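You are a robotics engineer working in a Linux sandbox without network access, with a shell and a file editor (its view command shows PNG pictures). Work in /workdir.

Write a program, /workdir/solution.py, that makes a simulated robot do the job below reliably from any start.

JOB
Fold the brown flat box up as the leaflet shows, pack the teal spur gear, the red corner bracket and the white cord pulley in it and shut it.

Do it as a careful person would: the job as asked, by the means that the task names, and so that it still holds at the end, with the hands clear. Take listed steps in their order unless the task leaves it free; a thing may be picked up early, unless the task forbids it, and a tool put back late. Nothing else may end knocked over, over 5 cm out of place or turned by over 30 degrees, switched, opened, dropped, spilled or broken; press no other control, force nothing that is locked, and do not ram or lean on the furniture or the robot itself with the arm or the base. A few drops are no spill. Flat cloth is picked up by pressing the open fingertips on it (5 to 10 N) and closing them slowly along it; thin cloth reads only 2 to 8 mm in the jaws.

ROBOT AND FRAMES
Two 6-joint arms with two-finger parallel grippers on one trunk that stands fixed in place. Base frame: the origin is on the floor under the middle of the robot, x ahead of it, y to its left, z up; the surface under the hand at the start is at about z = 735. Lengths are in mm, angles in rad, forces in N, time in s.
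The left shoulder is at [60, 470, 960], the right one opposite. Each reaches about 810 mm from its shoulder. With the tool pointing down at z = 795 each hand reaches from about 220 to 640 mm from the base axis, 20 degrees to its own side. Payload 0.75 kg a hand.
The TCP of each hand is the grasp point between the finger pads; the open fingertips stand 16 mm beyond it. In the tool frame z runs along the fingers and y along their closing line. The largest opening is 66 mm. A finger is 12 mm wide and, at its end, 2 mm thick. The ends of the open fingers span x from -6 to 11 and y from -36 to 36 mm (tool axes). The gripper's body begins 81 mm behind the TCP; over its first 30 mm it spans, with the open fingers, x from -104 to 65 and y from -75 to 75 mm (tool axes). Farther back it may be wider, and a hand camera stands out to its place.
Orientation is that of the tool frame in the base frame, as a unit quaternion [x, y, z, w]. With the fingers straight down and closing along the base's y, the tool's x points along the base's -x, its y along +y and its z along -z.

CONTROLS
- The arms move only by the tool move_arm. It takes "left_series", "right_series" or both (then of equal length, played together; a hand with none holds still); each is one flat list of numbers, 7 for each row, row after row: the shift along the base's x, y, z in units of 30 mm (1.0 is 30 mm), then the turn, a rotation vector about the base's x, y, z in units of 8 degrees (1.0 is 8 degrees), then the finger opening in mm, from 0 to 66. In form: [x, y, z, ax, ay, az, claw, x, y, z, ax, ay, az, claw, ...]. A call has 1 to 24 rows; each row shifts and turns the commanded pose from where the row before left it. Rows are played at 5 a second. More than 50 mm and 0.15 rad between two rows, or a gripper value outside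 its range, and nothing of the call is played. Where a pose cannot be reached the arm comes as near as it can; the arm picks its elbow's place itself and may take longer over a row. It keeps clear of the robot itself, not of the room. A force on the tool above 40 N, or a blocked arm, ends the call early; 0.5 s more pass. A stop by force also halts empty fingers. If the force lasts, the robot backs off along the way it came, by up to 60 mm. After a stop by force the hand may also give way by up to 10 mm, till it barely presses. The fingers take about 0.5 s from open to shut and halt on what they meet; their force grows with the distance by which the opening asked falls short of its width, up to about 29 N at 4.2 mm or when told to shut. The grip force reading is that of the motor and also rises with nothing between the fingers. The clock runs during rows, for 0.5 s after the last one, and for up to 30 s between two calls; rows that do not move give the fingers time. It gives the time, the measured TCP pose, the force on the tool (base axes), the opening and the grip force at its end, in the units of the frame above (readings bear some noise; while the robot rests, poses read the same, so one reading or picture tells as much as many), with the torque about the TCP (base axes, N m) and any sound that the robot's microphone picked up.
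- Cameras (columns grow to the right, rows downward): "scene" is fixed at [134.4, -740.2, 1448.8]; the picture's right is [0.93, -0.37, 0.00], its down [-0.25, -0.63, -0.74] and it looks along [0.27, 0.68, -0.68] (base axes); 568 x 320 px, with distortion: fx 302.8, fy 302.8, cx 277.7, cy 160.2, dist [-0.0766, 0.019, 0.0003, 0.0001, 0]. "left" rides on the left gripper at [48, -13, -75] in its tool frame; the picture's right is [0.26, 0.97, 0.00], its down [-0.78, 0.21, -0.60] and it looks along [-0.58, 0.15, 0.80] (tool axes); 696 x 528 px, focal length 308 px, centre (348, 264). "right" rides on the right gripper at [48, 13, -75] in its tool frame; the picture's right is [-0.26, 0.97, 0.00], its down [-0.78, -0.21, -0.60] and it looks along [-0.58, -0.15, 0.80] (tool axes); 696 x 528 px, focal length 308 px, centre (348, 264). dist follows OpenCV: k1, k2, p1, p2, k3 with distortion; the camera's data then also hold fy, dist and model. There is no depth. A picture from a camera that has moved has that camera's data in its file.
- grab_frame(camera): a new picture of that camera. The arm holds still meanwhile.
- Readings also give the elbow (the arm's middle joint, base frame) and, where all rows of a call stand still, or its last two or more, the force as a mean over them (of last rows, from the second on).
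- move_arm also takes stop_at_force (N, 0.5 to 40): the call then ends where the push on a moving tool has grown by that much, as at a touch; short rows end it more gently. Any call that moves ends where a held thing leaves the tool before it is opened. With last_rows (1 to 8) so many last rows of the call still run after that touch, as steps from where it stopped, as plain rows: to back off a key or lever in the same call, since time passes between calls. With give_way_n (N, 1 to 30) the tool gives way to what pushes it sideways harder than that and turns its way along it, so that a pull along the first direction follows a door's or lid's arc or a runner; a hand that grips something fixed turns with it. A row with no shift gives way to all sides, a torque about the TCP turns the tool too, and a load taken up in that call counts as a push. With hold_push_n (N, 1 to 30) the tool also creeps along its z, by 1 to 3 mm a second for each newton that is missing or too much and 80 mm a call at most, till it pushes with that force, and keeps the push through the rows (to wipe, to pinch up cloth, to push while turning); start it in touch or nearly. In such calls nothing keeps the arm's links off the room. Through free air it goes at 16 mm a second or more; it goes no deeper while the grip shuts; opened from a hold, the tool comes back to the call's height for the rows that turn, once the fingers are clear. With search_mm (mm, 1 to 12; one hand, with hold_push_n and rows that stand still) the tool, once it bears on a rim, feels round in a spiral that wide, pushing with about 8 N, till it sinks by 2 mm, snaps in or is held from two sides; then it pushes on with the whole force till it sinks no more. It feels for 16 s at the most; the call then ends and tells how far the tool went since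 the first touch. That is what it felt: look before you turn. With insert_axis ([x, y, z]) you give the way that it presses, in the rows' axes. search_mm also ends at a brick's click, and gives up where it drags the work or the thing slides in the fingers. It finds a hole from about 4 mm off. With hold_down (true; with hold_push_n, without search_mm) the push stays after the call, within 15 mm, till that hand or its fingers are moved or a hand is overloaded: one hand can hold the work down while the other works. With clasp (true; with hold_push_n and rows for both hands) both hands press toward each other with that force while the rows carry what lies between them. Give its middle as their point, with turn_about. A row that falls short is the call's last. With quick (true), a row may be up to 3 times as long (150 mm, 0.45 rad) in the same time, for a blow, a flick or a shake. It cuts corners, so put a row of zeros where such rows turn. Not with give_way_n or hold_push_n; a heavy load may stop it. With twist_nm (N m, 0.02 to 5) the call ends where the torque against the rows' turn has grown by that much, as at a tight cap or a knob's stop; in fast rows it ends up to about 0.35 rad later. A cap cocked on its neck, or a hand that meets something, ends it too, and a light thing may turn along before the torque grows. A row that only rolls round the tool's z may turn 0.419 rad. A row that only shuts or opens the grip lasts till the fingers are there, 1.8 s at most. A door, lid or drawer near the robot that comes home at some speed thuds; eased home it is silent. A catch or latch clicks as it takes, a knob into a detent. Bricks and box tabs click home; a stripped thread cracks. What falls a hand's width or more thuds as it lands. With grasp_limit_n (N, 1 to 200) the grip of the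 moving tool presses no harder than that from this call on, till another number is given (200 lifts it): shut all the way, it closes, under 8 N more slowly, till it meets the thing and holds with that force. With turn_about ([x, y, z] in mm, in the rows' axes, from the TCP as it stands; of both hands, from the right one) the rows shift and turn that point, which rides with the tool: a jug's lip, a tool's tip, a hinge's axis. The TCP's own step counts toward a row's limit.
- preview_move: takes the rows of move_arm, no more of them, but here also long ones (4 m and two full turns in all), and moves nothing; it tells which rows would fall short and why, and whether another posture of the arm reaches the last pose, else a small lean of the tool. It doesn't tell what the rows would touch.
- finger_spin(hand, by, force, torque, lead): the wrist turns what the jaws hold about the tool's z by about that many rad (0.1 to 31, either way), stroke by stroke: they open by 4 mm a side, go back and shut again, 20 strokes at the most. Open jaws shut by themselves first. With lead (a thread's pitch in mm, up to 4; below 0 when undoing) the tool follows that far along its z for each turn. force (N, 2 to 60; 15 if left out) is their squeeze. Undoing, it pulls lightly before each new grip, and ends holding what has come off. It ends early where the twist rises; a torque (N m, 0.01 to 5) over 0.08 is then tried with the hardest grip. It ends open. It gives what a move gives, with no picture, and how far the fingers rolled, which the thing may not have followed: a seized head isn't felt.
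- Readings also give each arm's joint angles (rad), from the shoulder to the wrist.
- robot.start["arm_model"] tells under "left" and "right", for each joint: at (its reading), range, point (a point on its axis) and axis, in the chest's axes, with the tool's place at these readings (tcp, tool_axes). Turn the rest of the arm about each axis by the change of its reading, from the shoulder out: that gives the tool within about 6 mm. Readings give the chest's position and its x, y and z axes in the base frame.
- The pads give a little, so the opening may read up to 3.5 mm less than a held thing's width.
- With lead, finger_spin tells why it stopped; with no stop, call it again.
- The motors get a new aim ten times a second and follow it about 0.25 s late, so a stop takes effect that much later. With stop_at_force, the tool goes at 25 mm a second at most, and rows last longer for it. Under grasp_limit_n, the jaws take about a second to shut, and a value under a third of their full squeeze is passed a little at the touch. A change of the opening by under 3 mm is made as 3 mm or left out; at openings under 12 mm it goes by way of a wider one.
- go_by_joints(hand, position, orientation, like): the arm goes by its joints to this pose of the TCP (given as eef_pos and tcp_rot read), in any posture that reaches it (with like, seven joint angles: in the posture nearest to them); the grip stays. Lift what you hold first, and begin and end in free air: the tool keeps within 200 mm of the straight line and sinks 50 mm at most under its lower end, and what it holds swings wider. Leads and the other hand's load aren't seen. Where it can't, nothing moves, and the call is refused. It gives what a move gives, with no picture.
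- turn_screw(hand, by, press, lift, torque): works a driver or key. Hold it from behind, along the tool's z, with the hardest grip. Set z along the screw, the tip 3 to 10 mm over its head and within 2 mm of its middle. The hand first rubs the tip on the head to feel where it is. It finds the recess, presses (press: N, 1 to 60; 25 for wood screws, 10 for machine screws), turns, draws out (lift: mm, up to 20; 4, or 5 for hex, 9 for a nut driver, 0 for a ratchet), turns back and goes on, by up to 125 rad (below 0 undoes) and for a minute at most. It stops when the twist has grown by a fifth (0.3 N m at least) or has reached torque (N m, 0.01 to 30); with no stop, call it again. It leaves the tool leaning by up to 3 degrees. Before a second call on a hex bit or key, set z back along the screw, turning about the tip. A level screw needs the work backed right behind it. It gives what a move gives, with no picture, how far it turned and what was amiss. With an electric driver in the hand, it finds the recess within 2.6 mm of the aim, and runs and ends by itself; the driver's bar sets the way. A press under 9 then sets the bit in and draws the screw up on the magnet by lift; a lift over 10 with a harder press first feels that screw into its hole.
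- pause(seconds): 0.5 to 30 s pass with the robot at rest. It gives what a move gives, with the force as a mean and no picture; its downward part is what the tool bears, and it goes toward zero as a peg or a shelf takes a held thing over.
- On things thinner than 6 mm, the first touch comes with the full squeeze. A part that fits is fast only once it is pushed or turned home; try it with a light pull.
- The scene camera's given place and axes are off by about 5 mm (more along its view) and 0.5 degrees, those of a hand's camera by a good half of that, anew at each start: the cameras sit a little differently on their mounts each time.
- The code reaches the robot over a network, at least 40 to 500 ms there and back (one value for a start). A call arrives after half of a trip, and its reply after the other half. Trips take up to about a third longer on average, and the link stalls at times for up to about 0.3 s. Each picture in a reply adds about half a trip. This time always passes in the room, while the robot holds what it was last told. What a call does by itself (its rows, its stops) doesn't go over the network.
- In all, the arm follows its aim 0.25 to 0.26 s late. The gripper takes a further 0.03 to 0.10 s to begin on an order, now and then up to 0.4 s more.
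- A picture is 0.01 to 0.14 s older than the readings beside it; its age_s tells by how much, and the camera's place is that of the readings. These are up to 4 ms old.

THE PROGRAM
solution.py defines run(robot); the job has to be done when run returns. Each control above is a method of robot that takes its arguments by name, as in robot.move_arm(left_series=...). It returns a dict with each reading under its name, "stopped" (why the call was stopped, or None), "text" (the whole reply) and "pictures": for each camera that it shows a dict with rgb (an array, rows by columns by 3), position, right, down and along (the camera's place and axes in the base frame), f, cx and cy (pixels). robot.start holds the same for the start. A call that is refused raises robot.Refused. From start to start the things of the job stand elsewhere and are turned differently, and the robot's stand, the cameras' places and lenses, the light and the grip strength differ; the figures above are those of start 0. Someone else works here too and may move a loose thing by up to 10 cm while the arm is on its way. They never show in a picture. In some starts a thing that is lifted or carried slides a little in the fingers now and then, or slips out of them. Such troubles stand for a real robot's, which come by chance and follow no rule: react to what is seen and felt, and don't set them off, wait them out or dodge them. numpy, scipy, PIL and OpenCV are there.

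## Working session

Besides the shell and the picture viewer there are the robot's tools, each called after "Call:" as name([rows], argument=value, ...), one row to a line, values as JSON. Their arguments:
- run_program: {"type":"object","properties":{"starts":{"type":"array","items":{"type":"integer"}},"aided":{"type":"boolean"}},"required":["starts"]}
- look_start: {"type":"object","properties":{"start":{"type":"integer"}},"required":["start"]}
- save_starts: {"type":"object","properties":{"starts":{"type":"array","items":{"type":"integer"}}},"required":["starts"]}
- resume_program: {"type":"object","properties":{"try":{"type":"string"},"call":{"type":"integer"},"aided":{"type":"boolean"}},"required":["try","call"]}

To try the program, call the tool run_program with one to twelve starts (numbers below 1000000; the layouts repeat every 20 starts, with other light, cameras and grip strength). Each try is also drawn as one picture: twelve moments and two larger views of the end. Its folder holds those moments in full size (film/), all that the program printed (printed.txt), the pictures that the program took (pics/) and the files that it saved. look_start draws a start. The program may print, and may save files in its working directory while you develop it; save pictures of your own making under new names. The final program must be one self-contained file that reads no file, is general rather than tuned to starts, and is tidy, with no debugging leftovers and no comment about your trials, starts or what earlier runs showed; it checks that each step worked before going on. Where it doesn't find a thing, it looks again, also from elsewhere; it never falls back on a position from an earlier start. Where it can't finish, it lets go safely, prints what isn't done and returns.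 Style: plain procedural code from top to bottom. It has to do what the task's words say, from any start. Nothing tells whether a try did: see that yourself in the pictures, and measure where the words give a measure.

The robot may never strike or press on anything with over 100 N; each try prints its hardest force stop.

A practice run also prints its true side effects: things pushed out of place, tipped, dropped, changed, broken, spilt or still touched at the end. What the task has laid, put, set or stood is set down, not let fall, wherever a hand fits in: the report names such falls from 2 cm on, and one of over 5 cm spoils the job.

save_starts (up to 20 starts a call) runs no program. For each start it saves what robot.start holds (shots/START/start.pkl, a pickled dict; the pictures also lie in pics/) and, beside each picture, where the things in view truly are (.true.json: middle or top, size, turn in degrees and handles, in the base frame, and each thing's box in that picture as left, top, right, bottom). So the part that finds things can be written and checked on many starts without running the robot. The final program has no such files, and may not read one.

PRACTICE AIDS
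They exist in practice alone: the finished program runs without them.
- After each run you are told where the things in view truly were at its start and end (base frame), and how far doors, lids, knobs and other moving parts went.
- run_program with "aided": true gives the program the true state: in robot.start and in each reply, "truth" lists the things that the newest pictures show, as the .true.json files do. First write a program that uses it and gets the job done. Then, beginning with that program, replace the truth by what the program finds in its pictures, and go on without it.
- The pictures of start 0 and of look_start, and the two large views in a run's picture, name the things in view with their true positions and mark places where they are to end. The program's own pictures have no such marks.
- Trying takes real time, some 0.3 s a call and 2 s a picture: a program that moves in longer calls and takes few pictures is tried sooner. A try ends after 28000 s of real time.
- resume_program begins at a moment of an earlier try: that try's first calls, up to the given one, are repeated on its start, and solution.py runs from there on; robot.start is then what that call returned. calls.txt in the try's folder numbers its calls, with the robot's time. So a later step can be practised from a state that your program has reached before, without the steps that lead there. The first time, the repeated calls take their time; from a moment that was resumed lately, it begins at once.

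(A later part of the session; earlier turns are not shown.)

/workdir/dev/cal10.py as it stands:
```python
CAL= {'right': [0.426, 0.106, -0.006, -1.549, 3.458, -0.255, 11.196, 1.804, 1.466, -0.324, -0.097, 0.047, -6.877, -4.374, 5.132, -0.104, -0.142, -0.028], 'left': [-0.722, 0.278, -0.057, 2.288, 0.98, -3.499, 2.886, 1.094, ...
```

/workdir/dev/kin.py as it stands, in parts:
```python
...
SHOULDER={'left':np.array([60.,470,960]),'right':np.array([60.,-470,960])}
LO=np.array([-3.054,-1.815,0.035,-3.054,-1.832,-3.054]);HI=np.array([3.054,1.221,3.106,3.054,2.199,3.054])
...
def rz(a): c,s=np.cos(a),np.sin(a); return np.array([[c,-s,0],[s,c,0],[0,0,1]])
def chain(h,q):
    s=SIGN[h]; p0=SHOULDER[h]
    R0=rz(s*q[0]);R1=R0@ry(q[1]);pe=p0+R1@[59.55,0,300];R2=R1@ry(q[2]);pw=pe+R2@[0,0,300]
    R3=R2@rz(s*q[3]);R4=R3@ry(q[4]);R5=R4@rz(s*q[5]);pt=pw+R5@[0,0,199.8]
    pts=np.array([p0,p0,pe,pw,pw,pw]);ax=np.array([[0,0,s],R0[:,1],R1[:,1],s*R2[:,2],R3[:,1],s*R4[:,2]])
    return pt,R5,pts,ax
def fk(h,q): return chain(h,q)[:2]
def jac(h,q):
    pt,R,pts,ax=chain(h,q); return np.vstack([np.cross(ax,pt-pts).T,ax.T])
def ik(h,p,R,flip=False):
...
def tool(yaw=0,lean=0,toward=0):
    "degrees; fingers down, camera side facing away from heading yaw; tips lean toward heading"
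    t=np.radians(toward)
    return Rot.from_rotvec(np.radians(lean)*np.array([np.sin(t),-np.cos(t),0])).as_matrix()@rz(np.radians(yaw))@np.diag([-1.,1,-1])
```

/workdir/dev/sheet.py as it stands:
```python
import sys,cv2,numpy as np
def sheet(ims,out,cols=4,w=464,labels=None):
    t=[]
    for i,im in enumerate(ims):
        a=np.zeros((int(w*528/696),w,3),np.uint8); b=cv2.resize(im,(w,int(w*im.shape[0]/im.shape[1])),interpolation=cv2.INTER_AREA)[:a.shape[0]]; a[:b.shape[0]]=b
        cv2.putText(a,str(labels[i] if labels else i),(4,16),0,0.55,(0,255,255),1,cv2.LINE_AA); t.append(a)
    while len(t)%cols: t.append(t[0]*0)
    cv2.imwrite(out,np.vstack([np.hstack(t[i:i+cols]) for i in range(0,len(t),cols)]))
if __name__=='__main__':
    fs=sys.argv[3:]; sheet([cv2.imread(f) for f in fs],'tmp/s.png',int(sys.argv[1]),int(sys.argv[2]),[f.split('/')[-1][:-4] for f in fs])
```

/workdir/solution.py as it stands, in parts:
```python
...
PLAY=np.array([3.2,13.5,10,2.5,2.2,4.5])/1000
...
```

```bash
cd /workdir; cat > tmp/s1.py <<'E'
import pickle,glob,sys,numpy as np
sys.path.insert(0,'dev');from kin import *
np.set_printoptions(precision=1,suppress=True,linewidth=200)
for d in sorted(glob.glob('runs/*'))[-2:]:
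    L=pickle.load(open(d+'/log.pkl','rb'))
    for h in('left','right'):
        E=np.array([(l[h][0]-l[h][1])*1000 for l in L]).reshape(-1,7,6)
        print(d,h,[l[h][5] for l in L if l[h][5]])
        for i in range(1,7): print(i,E[:,i].mean(0),E[:,i].std(0))
        if h=='left':
          for k in range(0,14,2):
            q=L[7*k+1][h][0];print(np.hypot(*(fk(h,q)[0]-SHOULDER[h])[:2]).round(),(E[k,1]-E[k,4])/2,(E[k,1]+E[k,4])/2)
E
python3 tmp/s1.py
```

```text
runs/009_start10 left []
1 [  4.2  -3.9 -16.1   2.7  -1.4   9.3] [2.  3.4 2.5 4.2 3.1 4.8]
2 [  5.4  -5.7 -13.8   1.2  -3.2   8.4] [1.7 3.6 4.5 3.8 4.7 3.7]
3 [  3.3  -4.7 -15.4   2.6  -1.7  11.1] [1.2 2.5 3.1 4.2 3.4 3.1]
4 [ -3.1 -25.8   5.   -3.7  -9.4  -0.2] [2.9 6.  3.7 4.1 3.7 4.9]
5 [ -3.2 -26.1   5.2  -3.4  -9.    1. ] [1.4 6.9 3.2 3.6 3.1 3.9]
6 [ -2.6 -25.4   4.2  -2.9  -8.5   1.9] [1.8 6.9 3.5 4.1 3.4 4.5]
361.0 [  2.2   9.9 -11.4   4.9   5.4   3.4] [ -0.1 -11.7  -5.9   1.   -6.1   2.4]
469.0 [ 4.1 12.5 -9.6 -0.4  2.9  7.2] [ -0.8 -19.2  -4.2  -0.9  -8.5   1.5]
311.0 [  6.6   8.8 -12.3   0.5   7.   11. ] [  1.2 -12.5  -5.6   0.8  -2.5   4.8]
489.0 [  4.   13.1 -11.3   0.8   5.4   7.4] [  0.4 -19.8  -3.1  -5.   -6.6   8.2]
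330.0 [ 6.1  8.9 -9.2 -0.3  1.1  3.3] [-3.1 -7.2 -9.9  5.1 -1.  -1.8]
386.0 [ -0.9  11.2 -11.1   8.6   5.7  -4.5] [  0.9 -15.5  -4.1   1.6  -5.6   4.9]
377.0 [  1.7  11.  -11.1   6.7   5.2   2.8] [  1.3 -15.5  -1.6   4.8  -7.5   0.9]
runs/009_start10 right []
1 [  4.5   0.4  -8.1   0.7 -10.1  15.5] [1.8 3.  3.2 8.2 3.  8.5]
2 [  3.8  -0.2  -6.8   1.9 -11.5  12.4] [2.  2.4 2.7 8.2 3.2 8.9]
3 [  2.4   1.1  -9.4   1.2 -10.1  14.2] [2.1 2.2 4.1 7.1 4.3 8.1]
4 [ -4.2 -23.4  10.8  -4.  -18.    2.3] [1.7 5.  3.3 7.  3.7 7.2]
5 [ -5.  -23.7  10.4  -4.  -16.8   2.4] [1.8 4.2 2.7 8.1 4.2 9.7]
6 [ -4.7 -22.8   9.4  -3.7 -16.4   3.3] [1.8 4.1 2.9 7.8 4.3 9.6]
runs/009_start3 left []
1 [  5.2  -6.6 -10.6   1.5  -4.1   7.6] [1.8 4.1 4.2 2.8 4.8 2.9]
2 [  5.5  -6.1 -11.6   1.5  -2.7   6.9] [1.7 3.8 3.9 4.2 4.4 1.8]
3 [  3.4  -6.  -11.5   4.6  -3.1   6.9] [2.7 4.5 3.9 3.1 2.8 4.5]
4 [ -3.5 -27.6   6.2  -4.6  -9.    0.7] [1.9 6.5 2.8 4.4 3.  5. ]
5 [ -3.2 -27.6   5.9  -5.6  -7.9   2.8] [3.2 7.2 3.1 5.5 3.7 6.3]
6 [ -2.8 -26.7   4.7  -4.7  -7.5   3.2] [2.6 6.9 2.9 5.8 3.6 5.4]
361.0 [  4.9  10.4 -11.5   3.6   8.3   5.2] [  0.3 -12.8  -3.4  -1.6  -5.2   0. ]
469.0 [ 4.9 13.5 -8.7  0.6  0.7  4.8] [  0.7 -22.7  -1.    0.   -8.3   5.5]
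311.0 [ 2.9  9.  -8.5  6.8  1.7 -1. ] [  0.5 -12.6  -3.7  -1.9  -4.4   4.4]
489.0 [ 3.5 10.9 -7.8  5.4  3.2  0.1] [  2.6 -19.9  -3.2  -9.5  -5.9  11.3]
330.0 [ 5.5  6.  -7.5 -0.5  2.4  3.9] [-0.6 -9.  -6.6  0.8 -3.9  2.9]
386.0 [ 5.5  9.7 -5.2  1.9 -2.   5.8] [ -0.9 -16.7  -3.6   1.8  -5.2   0. ]
377.0 [ 4.9  8.6 -6.8  3.7  1.6  5.8] [  1.5 -17.    0.7  -0.7  -7.9   1.2]
runs/009_start3 right []
1 [  6.1  -0.9 -10.2   3.6  -7.    5.9] [1.7 2.3 2.8 5.3 3.2 6.2]
2 [  6.6  -0.4 -10.3   2.4  -7.5   5.9] [1.6 2.8 3.  5.6 2.5 6.1]
3 [  4.8   0.7 -12.5   4.5  -5.5   8.3] [1.7 1.9 3.4 4.3 3.6 4.5]
4 [ -6.  -23.6   6.6  -4.  -14.4  -0. ] [1.5 4.7 2.5 7.8 2.5 8.3]
5 [ -6.2 -23.1   5.5  -1.6 -12.1   0.5] [2.3 3.9 2.6 5.6 3.9 6.9]
6 [ -5.6 -22.7   5.2  -1.9 -12.4   1.4] [2.2 4.  2.2 6.3 3.5 7.1]
```

```bash
cd /workdir; cat > tmp/s2.py <<'E'
import pickle,glob,sys,numpy as np
sys.path.insert(0,'dev');from kin import *
np.set_printoptions(precision=1,suppress=True,linewidth=200)
for d in sorted(glob.glob('runs/009*')):
    L=pickle.load(open(d+'/log.pkl','rb'))
    for h in('left','right'):
        J=np.array([np.delete(l[h][2],2) for l in L]);M=np.array([l[h][1] for l in L]);C=np.array([l[h][0] for l in L])
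        print(d,h,'ik-joint',((M-J)*1000).mean(0),((M-J)*1000).std(0))
        E=((C-J)*1000).reshape(-1,7,6)
        for i in (1,4,6): print(i,E[:,i].mean(0),E[:,i].std(0))
        print('rest diffs ik',(M[6::7]-M[5::7]).std(0)*1000,'J',(J[6::7]-J[5::7]).std(0)*1000)
print(L[3]['left'])
E
python3 tmp/s2.py
```

```text
runs/009_start10 left ik-joint [ 0.2 -0.3  0.1 -0.6 -0.3  1.4] [0.8 0.9 1.  1.4 1.1 1.8]
1 [  4.6  -4.2 -16.4   2.1  -1.6  10.6] [2.2 3.  2.6 4.3 3.5 4.4]
4 [ -3.1 -26.2   5.   -4.1  -9.7   1.2] [2.8 5.7 3.9 4.4 3.9 4.7]
6 [ -2.4 -25.6   4.2  -3.4  -8.7   3.4] [1.7 7.1 3.6 4.1 3.4 3.9]
rest diffs ik [0.8 0.9 1.4 1.7 2.  2.4] J [1.2 0.9 1.2 1.4 1.  1.8]
runs/009_start10 right ik-joint [ 0.2 -0.3  0.2 -0.9 -0.2  1.3] [0.7 0.7 1.  1.5 1.3 1.8]
1 [  4.8  -0.   -7.8  -0.6 -10.7  17.5] [2.1 3.2 3.2 8.3 3.2 9.1]
4 [ -4.3 -24.   11.1  -4.9 -18.6   3.7] [1.6 5.3 4.1 7.  4.2 7.7]
6 [ -4.3 -22.9   9.5  -4.8 -16.6   4.5] [ 1.9  4.5  2.9  8.1  3.7 10. ]
rest diffs ik [0.3 1.  1.3 1.9 1.3 1.2] J [0.8 1.4 1.6 1.8 1.5 1. ]
runs/009_start3 left ik-joint [ 0.1 -0.3  0.3 -0.4 -0.6  1.1] [0.8 0.8 1.1 1.4 1.4 1.5]
1 [  5.4  -6.9 -10.5   0.9  -4.5   8.8] [2.  3.8 3.8 3.2 4.3 3.5]
4 [ -3.4 -28.    6.5  -5.   -9.3   1.6] [2.2 6.4 2.7 3.8 3.1 5. ]
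6 [ -3.1 -27.    5.   -5.   -8.1   3.7] [2.4 7.1 2.8 5.2 3.  4.9]
rest diffs ik [0.9 1.1 1.8 1.4 2.9 1.9] J [0.8 1.1 1.5 1.3 2.1 1. ]
runs/009_start3 right ik-joint [ 0.2 -0.3  0.4 -0.6 -0.6  1.4] [0.8 0.7 1.1 1.6 1.2 1.9]
1 [ 6.5 -1.5 -9.8  2.4 -7.7  7.8] [1.9 2.5 2.5 5.2 3.4 5.3]
4 [ -6.1 -23.7   6.9  -4.4 -15.3   1.7] [1.2 4.8 2.4 7.  2.4 7.2]
6 [ -5.4 -23.    5.6  -2.4 -13.    2.4] [2.  4.1 2.7 5.7 3.9 6.2]
rest diffs ik [0.6 0.3 0.8 1.7 1.6 1.8] J [0.8 0.7 0.7 0.8 1.4 1.3]
(array([0.5, 0.1, 2.1, 0.2, 0.8, 1.2]), array([0.5, 0.1, 2.1, 0.2, 0.8, 1.2]), [0.508, 0.134, 0.0, 2.089, 0.168, 0.815, 1.199], [-5.5, 4.2, 0.3], [0.04, -0.09, -0.13], None)
```

```bash
cd /workdir; cat > tmp/s3.py <<'E'
import pickle,glob,sys,numpy as np
sys.path.insert(0,'dev');from kin import *
np.set_printoptions(precision=1,suppress=True,linewidth=200)
KP=np.array([43,265,227,10,37,10.])
def grav(h,q):
    pt,R,pts,ax=chain(h,q);g=np.array([0,0,-9.81e-3])
    def t(c,first): 
        v=np.einsum('ij,ij->i',ax,np.cross(c-pts,g));v[first:]=0;return v
    def u(d): return ax@np.cross(d,g)
    return np.array([t(pts[2],2),t(pts[3],3),u(R[:,0]*100),u(R[:,1]*100),u(R[:,2]*100)]).T
for d in sorted(glob.glob('runs/009*')):
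    L=pickle.load(open(d+'/log.pkl','rb'))
    for h in('left','right'):
        J=np.array([np.delete(l[h][2],2) for l in L]);M=np.array([l[h][1] for l in L]);C=np.array([l[h][0] for l in L])
        E=((C-(J+M)/2)*1000).reshape(-1,7,6);Q=C[1::7]
        up=E[:,1:4].mean(1);dn=E[:,4:7].mean(1);mid=(up+dn)/2;hw=np.abs(up-dn)/2
        A=[];G=[]
        for q in Q:
            Ji=np.linalg.inv(jac(h,q));R=fk(h,q)[1];g=grav(h,q);G.append(g)
            A.append(np.hstack([Ji[:,:3]*1000,Ji[:,3:]@R,g/KP[:,None]*100]))
        A=np.array(A);G=np.array(G)
        for cols in ([0,1,2],[0,1,2,3,4,5],[0,1,2,6,7,8,9,10],list(range(11))):
            a=A[:,:,cols];x=np.linalg.lstsq(a.reshape(-1,len(cols)),mid.ravel(),rcond=None)[0]
            print(d,h,x,'res',(mid-a@x).std(0),(mid-a@x).mean(0))
        tau=np.abs(G@[1.0,1.5,0,0,1.0])
        print('hw',hw.mean(0),hw.std(0),[np.polyfit(tau[:,j],hw[:,j],1).round(1).tolist() for j in (1,2,4)])
E
python3 tmp/s3.py
```

```text
runs/009_start10 left [-1.6  0.2  1. ] res [1.4 4.6 2.6 4.  2.3 3.3] [-1.6 -9.8 -9.2 -0.2 -7.3  3.2]
runs/009_start10 left [-0.3  0.6  1.8  3.1 -2.9 -6.8] res [1.7 5.3 2.6 5.1 2.1 4.7] [ 1.5 -8.6 -8.2 -1.3 -5.6  0. ]
runs/009_start10 left [-1.3 -0.2 -1.4 -3.8 -9.8 -0.1 -0.  -0.9] res [1.4 1.4 2.5 1.6 2.6 2.3] [-2.  -0.   0.  -0.4 -0.1  2.8]
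runs/009_start10 left [-0.8  0.4 -1.4  0.1 -0.  -5.4 -4.3 -9.7  0.  -0.1 -0.8] res [1.2 1.5 2.6 1.2 2.5 1.9] [ 0.2  0.  -0.   0.  -0.2  0. ]
hw [ 3.7 10.5  9.9  2.8  3.4  4.4] [0.9 2.1 1.5 1.3 1.4 1.9] [[1.2, 2.5], [0.2, 9.2], [-4.0, 4.0]]
runs/009_start10 right [-2.4  0.2 -1.7] res [1.3 2.3 2.7 4.8 3.  4.9] [-4.7 -9.4 -8.8 -0.2 -6.3  3.9]
runs/009_start10 right [-0.8 -1.1 -1.2 -0.6 -3.1  7.1] res [1.5 2.7 2.3 5.9 2.5 6.1] [-0.6 -8.6 -8.4  0.9 -5.4  0. ]
runs/009_start10 right [ -1.9   0.4  -4.8  -1.9 -10.   -0.4   0.3  -0.4] res [1.3 1.5 2.2 1.9 2.5 3.5] [-4.2 -0.2  0.1 -1.   1.1  4. ]
runs/009_start10 right [-0.9 -1.4 -5.4  3.6  1.1  8.2 -4.9 -9.6  0.  -0.1 -1.1] res [1.1 1.4 1.9 1.7 2.2 1.7] [-0.  -0.2  0.2 -0.1  0.5 -0. ]
hw [ 4.1 11.8  9.2  2.6  3.3  5.7] [0.8 1.7 1.1 1.3 1.2 1.9] [[1.4, 1.5], [0.5, 7.1], [-5.3, 4.3]]
runs/009_start3 left [-2.1  0.6  1.1] res [1.4 5.2 1.5 3.5 1.7 2.7] [-1.7 -9.3 -9.2 -0.7 -7.2  2.3]
runs/009_start3 left [-0.8  0.9  1.9  3.1 -3.5 -5.1] res [1.4 5.7 1.5 4.7 1.5 4.7] [ 1.1 -8.1 -8.2 -1.2 -5.3  0. ]
runs/009_start3 left [-1.7  0.1 -1.1 -6.1 -8.9  0.1  0.1 -1.2] res [1.4 1.2 1.9 1.2 1.8 1.5] [-2.   0.3 -0.3 -0.5 -0.2  2. ]
runs/009_start3 left [-1.1  0.7 -1.1 -0.5 -0.8 -3.1 -6.5 -8.8  0.   0.1 -1.1] res [1.3 1.  1.9 1.2 1.9 1.5] [-0.3  0.2 -0.2 -0.2 -0.2  0. ]
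hw [ 4.  10.5  8.4  3.6  2.6  3. ] [1.  2.  1.7 1.7 1.4 1.3] [[1.0, 3.8], [-3.0, 20.3], [-3.3, 3.0]]
runs/009_start3 right [-1.4 -0.2 -0.5] res [1.3 2.7 2.  3.8 2.6 4. ] [-2.  -9.1 -8.5  0.9 -6.9  2. ]
runs/009_start3 right [-0.5 -0.5  0.2 -2.2 -2.5  3.7] res [1.6 2.9 1.9 5.3 2.4 5.6] [-0.1 -8.1 -7.9  0.8 -5.6  0. ]
runs/009_start3 right [-0.8  0.2 -3.5 -6.6 -8.6 -0.4  0.1 -0.5] res [1.2 1.2 1.6 2.  2.  2.9] [-1.5 -0.1  0.1 -0.2  0.3  1.9]
runs/009_start3 right [-0.5 -0.6 -3.9  1.5  1.5  4.9 -8.  -8.5  0.   0.  -0.9] res [1.2 1.1 1.5 1.5 2.  2.1] [ 0.4 -0.1  0.1  0.2  0.1 -0. ]
hw [ 5.9 11.4  8.4  3.1  3.2  3.1] [0.9 1.4 1.3 1.9 1.2 1.9] [[1.2, 2.6], [0.6, 6.2], [0.2, 3.2]]
```

```bash
cd /workdir
cat > dev/base3.py <<'E'
import pickle,time
class St: pass
S=St()
HANDS=('left','right')
KP=np.array([43,265,227,10,37,10.])*1000
TIP=np.array([3.4,0,15.3])
def rv(v): return Rot.from_rotvec(v).as_matrix()
def lg(R): return Rot.from_matrix(R).as_rotvec()
def say(*a):
    with open('dbg.txt','a') as f: print(*[np.round(x,1).tolist() if isinstance(x,np.ndarray) else (round(x,2) if isinstance(x,float) else x) for x in a],file=f)
def meas(h): return np.array(S.r[h+'_eef_pos']),Rot.from_quat(S.r[h+'_tcp_rot']).as_matrix()
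def true(h):
    "pose of the tip point"
    c=S.cal[h];p,R=fk(h,ik(h,*meas(h))+np.radians(c[:6]));Rb=rv(np.radians(c[9:12]))
    return SHOULDER[h]+Rb@(p-SHOULDER[h])+c[6:9]+Rb@R@S.tip[h],Rb@R
def motor(h,p,R):
    c=S.cal[h];Rb=rv(np.radians(c[9:12]));p=p-R@S.tip[h]
    q=ik(h,SHOULDER[h]+Rb.T@(p-c[6:9]-SHOULDER[h]),Rb.T@R)
    if q is None: raise RuntimeError(f'unreachable {h} {p}')
    q=q-np.radians(c[:6])
    if (q<LO).any() or (q>HI).any() or q[2]<0.4: say('LIMIT',h,q)
    return q
def lagterms(h,q,s):
    pt,R,pts,ax=chain(h,q);g=np.array([0,0,-9.81]);Ji=np.linalg.inv(jac(h,q))
    G=np.array([np.sum(ax*np.cross(c-pts,g),1)*(np.arange(6)<n) for c,n in((pts[2],2),(pts[3],3),(pts[3]+100*R[:,2],6))]).T
    G[:,2]-=G[:,1];load=np.ones(6);load[1]=0.22+abs(G[1]@[1,1.5,1])/9500
    return np.hstack([Ji[:,:3],Ji[:,3:]@R/1000,G/KP[:,None],np.diag(s*load)/1000])
X0=np.array([-1,0,-2, 0,0,0, -.6,-.9,-.1, 4.3,11.3,9,3,3,4]);SD0=np.array([1.5,1.5,3, 3,3,7, .15,.08,.03, 1,1,1,.7,.7,1.3])
def init(robot,cal):
    S.robot=robot;S.r=robot.start;S.log=[]
    S.cmd={h:(meas(h)[0]+[0,0,6],tool(0)) for h in HANDS};S.grip={h:66. for h in HANDS}
    S.cal={h:np.array(cal[h]) for h in HANDS};S.tip={'left':TIP,'right':TIP+[0,-0.45,1.7]}
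    S.x={h:X0.copy() for h in HANDS};S.P={h:np.diag(SD0**2) for h in HANDS}
    S.aim={h:true(h) for h in HANDS};S.s={h:np.zeros(6) for h in HANDS};S.q={h:motor(h,*S.aim[h]) for h in HANDS};S.F={h:np.zeros(3) for h in HANDS}
def rec(kind,**k):
    S.log.append(dict(kind=kind,cmd=dict(S.cmd),aim=dict(S.aim),true={h:true(h) for h in HANDS},r={a:b for a,b in S.r.items() if a not in('pictures','arm_model')},**k))
def between(a,b,n):
    w=lg(b[1]@a[1].T);return [(a[0]+(b[0]-a[0])*t,rv(w*t)@a[1]) for t in np.arange(1,n+1)/n]
def play(paths,hold=0,**opts):
    rows={}
    for h,path in paths.items():
        rows[h]=[]
        for t in path+[path[-1]]*hold:
            if len(t)>2 and t[2] is not None: S.grip[h]=t[2]
            q=motor(h,t[0],t[1]);S.s[h]=np.clip(S.s[h]+(q-S.q[h])/0.002,-1,1);S.q[h]=q
            S.F[h]=F=np.array(t[3],float) if len(t)>3 else np.zeros(3)
            p,R=fk(h,q+lagterms(h,q,S.s[h])@S.x[h]+jac(h,q)[:3].T@F/KP)
            rows[h].append(list((p-S.cmd[h][0])/30)+list(lg(R@S.cmd[h][1].T)/np.radians(8))+[S.grip[h]]);S.cmd[h]=(p,R)
        S.aim[h]=tuple(path[-1][:2]);n=len(rows[h])
    for i in range(0,n,24):
        S.r=S.robot.move_arm(**{h+'_series':[float(x) for r in rows[h][i:i+24] for x in r] for h in rows},**opts)
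        extra=[l for l in S.r['text'].split('\n') if not l.startswith(('left_','right_','chest','time_s','right joints','left joints'))]
        if extra or S.r['stopped']: say('  !',S.r['stopped'],extra)
        if S.r['stopped']:
            for h in rows: S.cmd[h]=meas(h);S.aim[h]=true(h)
            break
    rec('go')
    return S.r['stopped']
def go(step=22,ang=0.09,hold=0,opts={},free=False,**T):
    n=1
    for h,t in T.items():
        n=max(n,int(np.ceil(np.linalg.norm(t[0]-S.aim[h][0])/step)),int(np.ceil(np.linalg.norm(lg(t[1]@S.aim[h][1].T))/ang)))
    r=play({h:[x+tuple(t[2:]) for x in between(S.aim[h],(np.array(t[0],float),t[1]),n)] for h,t in T.items()},hold,**opts)
    if free and not r: trim(*T)
    return r
def err(h):
    p,R=true(h);return np.r_[S.aim[h][0]-p,lg(S.aim[h][1]@R.T)]
def trim(*hs):
    for h in hs:
        A=lagterms(h,S.q[h],S.s[h]);y=ik(h,*S.cmd[h])-ik(h,*meas(h))-A@S.x[h]
        N=np.diag((np.array([1.5,1.6,2.2,2.2,2.5,2.8])/1000*np.where(abs(S.s[h])>.99,1,4))**2)
        P=S.P[h]+np.diag(SD0*.05)**2;K=P@A.T@np.linalg.inv(A@P@A.T+N);S.x[h]=S.x[h]+K@y;S.P[h]=P-K@A@P
def shot(c):
    r=S.robot.grab_frame(camera=c); rec('shot',cam=c,pic=r['pictures'][c],truth=r.get('truth'));S.r['truth']=r.get('truth'); return r['pictures'][c]
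def dump(): pickle.dump(S.log,open('log.pkl','wb'))
def state():
    T={t['name']:t for t in S.r['truth']};b=T.get('brown flat box',{})
    ab=lambda n:''.join(w[0] for w in n.split()[3:]).upper() if 'flap' not in n else 'FLAP'
    c=b.get('centre',[0,0,0])
    return f"box {c[0]:.0f},{c[1]:.0f},{c[2]:.0f} y{(b.get('yaw',0)+360)%360-180:.0f} t{b.get('tilt')} "+' '.join(f"{ab(n)}={t['now']:.0f}" for n,t in sorted(T.items()) if 'now' in t and abs(t['now'])>0.5)
def W(x,y,z): return S.box[0]+S.box[1]@[x,y,z]
def Winv(p): return S.box[1].T@(p-S.box[0])
def TB(yaw,lean=0,toward=0): return S.box[1]@tool(yaw,lean,toward)
def fmt(v): return ','.join(f'{x:.1f}' for x in v)
def rep(tag,*hs): say(tag,*[f"{h[0]} {fmt(Winv(true(h)[0]))} e {fmt(S.box[1].T@err(h)[:3])}" for h in hs],state())
def frame(z,x):
    z=np.array(z,float);z/=np.linalg.norm(z);x=np.array(x,float);x-=z*(x@z);x/=np.linalg.norm(x);return np.array([x,np.cross(z,x),z]).T
def use(h,pt):
    "control this point of the tool from now on"
    p,R=S.aim[h];pt=np.array(pt,float)+([0,-0.45,1.7] if h=='right' else 0);S.aim[h]=(p+R@(pt-S.tip[h]),R);S.tip[h]=pt
def framey(z,y):
    z=np.array(z,float);z/=np.linalg.norm(z);y=np.array(y,float);y-=z*(y@z);y/=np.linalg.norm(y);return np.array([np.cross(y,z),y,z]).T
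E
cat > dev/e6.py <<'E'
def run(robot):
  init(robot,CAL);S.box=(np.array([340,-31,735.]),rz(np.radians(12)))
  try:
    B=S.box[1];Rr=TB(60,15,60);Rl=B@framey([-0.25,-0.6,-1],[-1,0,0])
    g=66
    use('left',(-1.9,-g/2,15.3))
    for a,b in (((100,140,140),(40,-150,130)),((150,80,80),(-40,-100,80)),((120,100,50),(0,-150,50)),((160,40,30),(0,-115,30)),((149,40,12),(0,-115,12))):
        go(free=True,step=15,left=(W(*a),Rl,g),right=(W(*b),Rr,0));rep('free',*HANDS)
    go(step=3,right=(W(0,-115,4.3),Rr),left=(W(149,40,0.5),Rl));rep('touch',*HANDS)
    go(right=(W(0,-115,4.3),Rr,0,[0,0,-10]),left=(W(149,40,0.5),Rl,g,[0,0,-3]));rep('press',*HANDS)
    shot('left');shot('scene')
    for x,z,f,d in ((144,.5,3,3),(144,.5,3,2),(144,.5,3,1),(144,.5,3,0),(144,2,3,0),(144,5,3,0),(143,8,3,0),(142,13,3,0),(139,18,2,0),(133,21,2,0),(126,23,1,0),(116,25,1,0),(106,28,0,0),(96,30,0,0),(120,30,0,0),(140,30,0,0),(96,30,0,0),(86,32,0,0),(120,32,0,0),(76,34,0,0),(120,34,0,0),(66,34,0,0),(120,34,0,0)):
        go(step=3,left=(W(x,40,z),Rl,g,B@[-f,0,-d]));rep((x,z,f,d),'left')
        if z==13: shot('left');shot('right')
    shot('right')
    for t in (2,5,20):
        S.r=robot.pause(seconds=t);say(state())
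  finally: dump()
E
cat dev/kin.py dev/base3.py dev/cal10.py dev/e6.py > solution.py
```

```text
(no output)
```

Call:
run_program(starts=[10], aided=true)

```text
start 10: the program ran to its end; ended at 88 s after 38 calls; force stops 0; side effects: order box back is still touched; picture: runs/010_start10/film.png
truly, at the start (base frame, mm): brown flat box middle [340.0, -31.0, 736.0], turned -168.0 degrees; teal spur gear middle [476.0, 249.0, 743.0], turned -40.0 degrees; brown flat box inside top [340.0, -33.0, 738.0], turned -168.0 degrees; red corner bracket middle [373.0, 292.0, 743.0], turned 169.0 degrees; white cord pulley middle [249.0, 208.0, 743.0], turned -43.0 degrees; brown flat box back wall middle [363.0, -142.0, 736.0], turned to -0.0 degrees (shut 90.0, open 0.0); brown flat box right side middle [224.0, -56.0, 736.0], turned to 0.0 degrees (shut 90.0, open 0.0); brown flat box left side middle [455.0, -7.0, 736.0], turned to 0.0 degrees (shut 90.0, open 0.0); brown flat box right back ear middle [248.0, -166.0, 736.0], turned to 0.0 degrees (shut 90.0, open 0.0); brown flat box left back ear middle [479.0, -117.0, 736.0], turned to 0.0 degrees (shut 90.0, open 0.0); brown flat box front wall middle [316.0, 79.0, 736.0], turned to -0.0 degrees (shut 90.0, open 0.0); brown flat box lid middle [386.0, -248.0, 736.0], turned to 0.0 degrees (shut 90.0, open 0.0); brown flat box wall top middle [310.0, 109.0, 736.0], turned to -0.0 degrees (shut 90.0, open 0.0); brown flat box right front ear middle [201.0, 54.0, 736.0], turned to -0.0 degrees (shut 90.0, open 0.0); brown flat box left front ear middle [432.0, 103.0, 736.0], turned to -0.0 degrees (shut 90.0, open 0.0); brown flat box right lid wing middle [281.0, -274.0, 736.0], turned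 to 0.0 degrees (shut 90.0, open 0.0)
truly, at the end (base frame, mm): brown flat box middle [331.0, -33.0, 736.0], turned -165.0 degrees; teal spur gear middle [476.0, 249.0, 743.0], turned -40.0 degrees; brown flat box inside top [332.0, -34.0, 738.0], turned -165.0 degrees; red corner bracket middle [373.0, 292.0, 743.0], turned 169.0 degrees; white cord pulley middle [249.0, 208.0, 743.0], turned -43.0 degrees; brown flat box back wall middle [361.0, -142.0, 736.0], turned to -0.0 degrees (shut 90.0, open 0.0); brown flat box left side middle [446.0, -2.0, 736.0], turned to 0.0 degrees (shut 90.0, open 0.0); brown flat box left front ear middle [416.0, 107.0, 737.0], turned to 0.0 degrees (shut 90.0, open 0.0); brown flat box lid middle [389.0, -246.0, 737.0], turned to 0.0 degrees (shut 90.0, open 0.0); brown flat box left back ear middle [474.0, -111.0, 737.0], turned to 0.0 degrees (shut 90.0, open 0.0); brown flat box right back ear middle [246.0, -172.0, 737.0], turned to 0.0 degrees (shut 90.0, open 0.0); brown flat box front wall middle [302.0, 77.0, 736.0], turned to -0.0 degrees (shut 90.0, open 0.0); brown flat box left lid wing middle [493.0, -222.0, 737.0], turned to 0.0 degrees (shut 90.0, open 0.0); brown flat box wall top middle [294.0, 106.0, 736.0], turned to 0.0 degrees (shut 90.0, open 0.0); brown flat box right lid wing middle [285.0, -277.0, 737.0], turned to 0.0 degrees (shut 90.0, open 0.0); brown flat box right side middle [217.0, -63.0, 737.0], turned to 0.0 degrees (shut 90.0, open 0.0)
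truly, parts that move: brown flat box back wall turns from 90 (shut) to 0 (open) degrees: -0 at the start, -0 to -0 on the way, -0 at the end; brown flat box right side turns from 90 (shut) to 0 (open) degrees: 0 at the start, 0 to 0 on the way, 0 at the end; brown flat box left side turns from 90 (shut) to 0 (open) degrees: 0 at the start, 0 to 0 on the way, 0 at the end; brown flat box right back ear turns from 90 (shut) to 0 (open) degrees: 0 at the start, 0 to 0 on the way, 0 at the end; brown flat box left back ear turns from 90 (shut) to 0 (open) degrees: 0 at the start, 0 to 0 on the way, 0 at the end; brown flat box front wall turns from 90 (shut) to 0 (open) degrees: -0 at the start, -0 to -0 on the way, -0 at the end; brown flat box lid turns from 90 (shut) to 0 (open) degrees: 0 at the start, 0 to 0 on the way, 0 at the end; brown flat box wall top turns from 90 (shut) to 0 (open) degrees: -0 at the start, -0 to -0 on the way, 0 at the end
```

```bash
cd /workdir; cat $(ls -d runs/* | tail -1)/dbg.txt
```

```text
free l 98.9,139.6,138.7 e 1.1,0.4,1.3 r 40.3,-149.2,132.6 e -0.3,-0.8,-2.6 box 340,-31,736 y12 t0 
free l 150.1,80.6,79.4 e -0.1,-0.6,0.6 r -40.1,-98.8,80.5 e 0.1,-1.2,-0.5 box 340,-31,736 y12 t0 
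free l 121.4,99.0,52.2 e -1.4,1.0,-2.2 r 0.5,-149.6,49.5 e -0.5,-0.4,0.5 box 340,-31,736 y12 t0 
free l 158.8,40.4,30.1 e 1.2,-0.4,-0.1 r 0.4,-116.0,29.3 e -0.4,1.0,0.7 box 340,-31,736 y12 t0 
free l 149.0,40.3,11.7 e -0.0,-0.3,0.3 r 2.1,-114.3,13.6 e -2.1,-0.7,-1.6 box 340,-31,736 y12 t0 
touch l 149.3,39.0,1.4 e -0.3,1.0,-0.9 r 0.9,-114.1,4.7 e -0.9,-0.9,-0.4 box 340,-31,736 y12 t0 
press l 149.8,38.3,0.4 e -0.8,1.7,0.1 r 0.8,-113.7,3.9 e -0.8,-1.3,0.4 box 340,-31,736 y12 t0 
(144, 0.5, 3, 3) l 137.0,38.1,0.8 e 7.0,1.9,-0.3 box 334,-32,736 y14 t0 
(144, 0.5, 3, 2) l 136.5,38.4,0.8 e 7.5,1.6,-0.3 box 333,-32,736 y14 t0 
(144, 0.5, 3, 1) l 135.8,37.6,1.3 e 8.2,2.4,-0.8 box 333,-32,736 y14 t0 
(144, 0.5, 3, 0) l 134.8,37.7,1.7 e 9.2,2.3,-1.2 box 332,-33,736 y15 t0 
(144, 2, 3, 0) l 134.5,37.5,1.8 e 9.5,2.5,0.2 box 332,-33,736 y15 t0 
(144, 5, 3, 0) l 127.2,34.0,3.9 e 16.8,6.0,1.1 box 331,-33,736 y15 t0 
(143, 8, 3, 0) l 118.9,29.6,6.4 e 24.1,10.4,1.6 box 331,-33,736 y15 t0 
(142, 13, 3, 0) l 119.3,29.6,12.4 e 22.7,10.4,0.6 box 331,-33,736 y15 t0 
(139, 18, 2, 0) l 121.2,31.0,17.5 e 17.8,9.0,0.5 box 331,-33,736 y15 t0 
(133, 21, 2, 0) l 119.6,33.2,20.6 e 13.4,6.8,0.4 box 331,-33,736 y15 t0 
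(126, 23, 1, 0) l 118.9,35.9,22.5 e 7.1,4.1,0.5 box 331,-33,736 y15 t0 
(116, 25, 1, 0) l 109.4,35.7,24.7 e 6.6,4.3,0.3 box 331,-33,736 y15 t0 
(106, 28, 0, 0) l 107.5,39.5,28.8 e -1.5,0.5,-0.8 box 331,-33,736 y15 t0 
(96, 30, 0, 0) l 96.7,39.5,30.5 e -0.7,0.5,-0.5 box 331,-33,736 y15 t0 
(120, 30, 0, 0) l 120.7,39.9,29.5 e -0.7,0.1,0.5 box 331,-33,736 y15 t0 
(140, 30, 0, 0) l 141.1,40.0,29.4 e -1.1,-0.0,0.6 box 331,-33,736 y15 t0 
(96, 30, 0, 0) l 97.0,39.5,29.7 e -1.0,0.5,0.3 box 331,-33,736 y15 t0 
(86, 32, 0, 0) l 87.2,39.5,31.3 e -1.2,0.5,0.7 box 331,-33,736 y15 t0 
(120, 32, 0, 0) l 120.8,39.8,30.7 e -0.8,0.2,1.3 box 331,-33,736 y15 t0 
(76, 34, 0, 0) l 76.5,39.0,32.3 e -0.5,1.0,1.7 box 331,-33,736 y15 t0 
(120, 34, 0, 0) l 120.5,39.3,32.4 e -0.5,0.7,1.6 box 331,-33,736 y15 t0 
(66, 34, 0, 0) l 67.6,38.1,32.9 e -1.6,1.9,1.1 box 331,-33,736 y15 t0 
(120, 34, 0, 0) l 120.9,39.2,32.0 e -0.9,0.8,2.0 box 331,-33,736 y15 t0 
box 331,-33,736 y15 t0 
box 331,-33,736 y15 t0 
box 331,-33,736 y15 t0 
```

```bash
cd /workdir; cat >> dev/base3.py <<'E'
def tbox():
    b=[t for t in S.r['truth'] if t['name']=='brown flat box'][0]
    S.box=(np.array([*b['centre'][:2],735.]),rz(np.radians(b['yaw']+180)));return S.box[1]
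def ang(n): return [t['now'] for t in S.r['truth'] if t['name']=='brown flat box '+n][0]
E
cat > dev/e6.py <<'E'
def run(robot):
  init(robot,CAL);B=tbox()
  try:
    Rr=TB(60,20,60);Rl=B@framey([-0.25,-0.6,-1],[-1,0,0])
    g=66;Y=30
    use('left',(-1.9,-g/2,15.3))
    for a,b in (((100,140,140),(0,-150,130)),((150,80,80),(-40,-60,80))):
        go(free=True,step=15,left=(W(*a),Rl,g),right=(W(*b),Rr,0))
    for N in (5,8,12):
      B=tbox()
      for a,b in (((160,Y,30),(-50,Y,30)),((149,Y,12),(-50,Y,12))):
        go(free=True,step=15,left=(W(*a),Rl,g),right=(W(*b),Rr,0));rep('free',*HANDS)
      go(step=3,right=(W(-50,Y,4.3),Rr),left=(W(149,Y,0.5),Rl))
      go(right=(W(-50,Y,4.3),Rr,0,B@[0,0,-20]),left=(W(149,Y,0.5),Rl,g,[0,0,-3]));rep('press',*HANDS)
      shot('scene')
      for x,z,f,d in ((144,.5,2,3),(144,.5,N,3),(144,.5,N,0),(144,3,N,0),(144,6,N,0),(143,10,N,0),(142,15,N,0)):
        go(step=3,left=(W(x,Y,z),Rl,g,B@[-f,0,-d]),right=(W(-50,Y,4.3),Rr,0,B@[f/2,0,-20]));rep((x,z,f,d),*HANDS)
        if Winv(true('left')[0])[0]<125: break
      if ang('left side')>5: break
    shot('left');shot('right')
    for x,z,f,d in ((139,18,2,0),(133,21,2,0),(126,23,1,0),(116,25,1,0),(106,28,0,0),(96,30,0,0),(120,30,0,0),(140,30,0,0),(96,30,0,0),(86,32,0,0),(120,32,0,0),(76,34,0,0),(120,34,0,0),(66,34,0,0),(120,34,0,0)):
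        if ang('left side')<5: return
        go(step=3,left=(W(x,Y,z),Rl,g,B@[-f,0,-d]));rep((x,z,f,d),'left')
    shot('right')
    for t in (2,5,20):
        S.r=robot.pause(seconds=t);say(state())
  finally: dump()
E
cat dev/kin.py dev/base3.py dev/cal10.py dev/e6.py > solution.py
```

```text
(no output)
```

Call:
run_program(starts=[10], aided=true)

```text
start 10: the program crashed; ended at 20 s after 15 calls; force stops 0; side effects: order box is still touched; picture: runs/011_start10/film.png
truly, at the start (base frame, mm): brown flat box middle [340.0, -31.0, 736.0], turned -168.0 degrees; teal spur gear middle [476.0, 249.0, 743.0], turned -40.0 degrees; brown flat box inside top [340.0, -33.0, 738.0], turned -168.0 degrees; red corner bracket middle [373.0, 292.0, 743.0], turned 169.0 degrees; white cord pulley middle [249.0, 208.0, 743.0], turned -43.0 degrees; brown flat box back wall middle [363.0, -142.0, 736.0], turned to -0.0 degrees (shut 90.0, open 0.0); brown flat box right side middle [224.0, -56.0, 736.0], turned to 0.0 degrees (shut 90.0, open 0.0); brown flat box left side middle [455.0, -7.0, 736.0], turned to 0.0 degrees (shut 90.0, open 0.0); brown flat box right back ear middle [248.0, -166.0, 736.0], turned to 0.0 degrees (shut 90.0, open 0.0); brown flat box left back ear middle [479.0, -117.0, 736.0], turned to 0.0 degrees (shut 90.0, open 0.0); brown flat box front wall middle [316.0, 79.0, 736.0], turned to -0.0 degrees (shut 90.0, open 0.0); brown flat box lid middle [386.0, -248.0, 736.0], turned to 0.0 degrees (shut 90.0, open 0.0); brown flat box wall top middle [310.0, 109.0, 736.0], turned to -0.0 degrees (shut 90.0, open 0.0); brown flat box right front ear middle [201.0, 54.0, 736.0], turned to -0.0 degrees (shut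 90.0, open 0.0); brown flat box left front ear middle [432.0, 103.0, 736.0], turned to -0.0 degrees (shut 90.0, open 0.0); brown flat box right lid wing middle [281.0, -274.0, 736.0], turned to 0.0 degrees (shut 90.0, open 0.0)
truly, at the end (base frame, mm): brown flat box middle [339.0, -32.0, 736.0], turned -168.0 degrees; teal spur gear middle [476.0, 249.0, 743.0], turned -40.0 degrees; brown flat box inside top [339.0, -34.0, 738.0], turned -168.0 degrees; red corner bracket middle [373.0, 292.0, 743.0], turned 169.0 degrees; white cord pulley middle [249.0, 208.0, 743.0], turned -43.0 degrees; brown flat box left side middle [454.0, -8.0, 736.0], turned to -0.0 degrees (shut 90.0, open 0.0); brown flat box right side middle [223.0, -57.0, 737.0], turned to 0.0 degrees (shut 90.0, open 0.0); brown flat box front wall middle [315.0, 79.0, 737.0], turned to 0.0 degrees (shut 90.0, open 0.0); brown flat box left front ear middle [431.0, 102.0, 737.0], turned to 0.0 degrees (shut 90.0, open 0.0); brown flat box right front ear middle [200.0, 53.0, 737.0], turned to 0.0 degrees (shut 90.0, open 0.0); brown flat box wall top middle [309.0, 108.0, 737.0], turned to -0.0 degrees (shut 90.0, open 0.0); brown flat box left back ear middle [477.0, -118.0, 737.0], turned to 0.0 degrees (shut 90.0, open 0.0); brown flat box back wall middle [362.0, -143.0, 736.0], turned to 0.0 degrees (shut 90.0, open 0.0); brown flat box inner wall middle [303.0, 137.0, 737.0], turned to -0.0 degrees (shut 90.0, open 0.0); brown flat box right back ear middle [246.0, -167.0, 737.0], turned to 0.0 degrees (shut 90.0, open 0.0); brown flat box left lid wing middle [490.0, -230.0, 737.0], turned to 0.0 degrees (shut 90.0, open 0.0)
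truly, parts that move: brown flat box back wall turns from 90 (shut) to 0 (open) degrees: -0 at the start, -0 to -0 on the way, 0 at the end; brown flat box right side turns from 90 (shut) to 0 (open) degrees: 0 at the start, 0 to 0 on the way, 0 at the end; brown flat box left side turns from 90 (shut) to 0 (open) degrees: 0 at the start, 0 to 9.1 on the way, -0 at the end; brown flat box right back ear turns from 90 (shut) to 0 (open) degrees: 0 at the start, 0 to 0 on the way, 0 at the end; brown flat box left back ear turns from 90 (shut) to 0 (open) degrees: 0 at the start, 0 to 0 on the way, 0 at the end; brown flat box front wall turns from 90 (shut) to 0 (open) degrees: -0 at the start, -0 to -0 on the way, 0 at the end; brown flat box lid turns from 90 (shut) to 0 (open) degrees: 0 at the start, 0 to 0 on the way, -0 at the end; brown flat box wall top turns from 90 (shut) to 0 (open) degrees: -0 at the start, -0 to -0 on the way, -0 at the end
Traceback (most recent call last):
  File "solution.py", line 143, in run
    go(free=True,step=15,left=(W(*a),Rl,g),right=(W(*b),Rr,0));rep('free',*HANDS)
    ~~^^^^^^^^^^^^^^^^^^^^^^^^^^^^^^^^^^^^^^^^^^^^^^^^^^^^^^^^
  File "solution.py", line 97, in go
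    r=play({h:[x+tuple(t[2:]) for x in between(S.aim[h],(np.array(t[0],float),t[1]),n)] for h,t in T.items()},hold,**opts)
  File "solution.py", line 85, in play
    S.r=S.robot.move_arm(**{h+'_series':[float(x) for r in rows[h][i:i+24] for x in r] for h in rows},**opts)
        ~~~~~~~~~~~~~~~~^^^^^^^^^^^^^^^^^^^^^^^^^^^^^^^^^^^^^^^^^^^^^^^^^^^^^^^^^^^^^^^^^^^^^^^^^^^^^^^^^^^^^
Refused: row 1 steps farther than a row can; nothing moved
```

```bash
cd /workdir; cat $(ls -d runs/* | tail -1)/dbg.txt
```

```text
free l 158.6,30.4,30.6 e 1.4,-0.4,-0.6 r -50.6,30.4,29.4 e 0.6,-0.4,0.6 box 340,-31,736 y12 t0 
free l 149.7,29.5,12.0 e -0.7,0.5,-0.0 r -50.6,30.3,13.0 e 0.6,-0.3,-1.0 box 340,-31,736 y12 t0 
press l 150.7,29.0,0.7 e -1.7,1.0,-0.2 r -51.3,31.9,4.6 e 1.3,-1.9,-0.3 box 340,-31,736 y12 t0 
(144, 0.5, 2, 3) l 144.2,31.3,0.8 e -0.2,-1.3,-0.3 r -51.4,31.5,4.6 e 1.4,-1.5,-0.3 box 340,-32,736 y12 t0 
(144, 0.5, 5, 3) l 143.5,31.4,1.1 e 0.5,-1.4,-0.6 r -51.9,31.1,4.4 e 1.9,-1.1,-0.1 box 339,-32,736 y12 t0 
(144, 0.5, 5, 0) l 143.0,30.2,2.7 e 1.0,-0.2,-2.2 r -52.3,30.8,4.3 e 2.3,-0.8,0.0 box 339,-32,736 y12 t0 LS=1
(144, 3, 5, 0) l 143.2,30.1,4.4 e 0.8,-0.1,-1.4 r -52.4,30.8,4.3 e 2.4,-0.8,0.0 box 339,-32,736 y12 t0 LS=3
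(144, 6, 5, 0) l 142.7,30.1,7.5 e 1.3,-0.1,-1.5 r -52.6,31.0,4.3 e 2.6,-1.0,0.0 box 339,-32,736 y12 t0 LS=6
(143, 10, 5, 0) l 142.4,30.1,10.1 e 0.6,-0.1,-0.1 r -52.8,30.9,4.2 e 2.8,-0.9,0.1 box 339,-32,736 y12 t0 LS=9
(142, 15, 5, 0) l 96.6,9.2,14.1 e 45.4,20.8,0.9 r -52.6,30.8,4.2 e 2.6,-0.8,0.1 box 339,-32,736 y12 t0 
```

```bash
cd /workdir
ls runs/011_start10/film | head -20; python3 dev/sheet.py 2 780 shots/10/pics/*scene.png shots/3/pics/*scene.png shots/5/pics/*scene.png shots/10/pics/*right.png 2>/dev/null || (ls shots/10; cat dev/sheet.py)
```

```text
00_0s.png
01_0s.png
02_7s.png
03_7s.png
04_13s.png
05_13s.png
06_13s.png
07_13s.png
08_18s.png
09_18s.png
10_20s.png
11_20s.png
```

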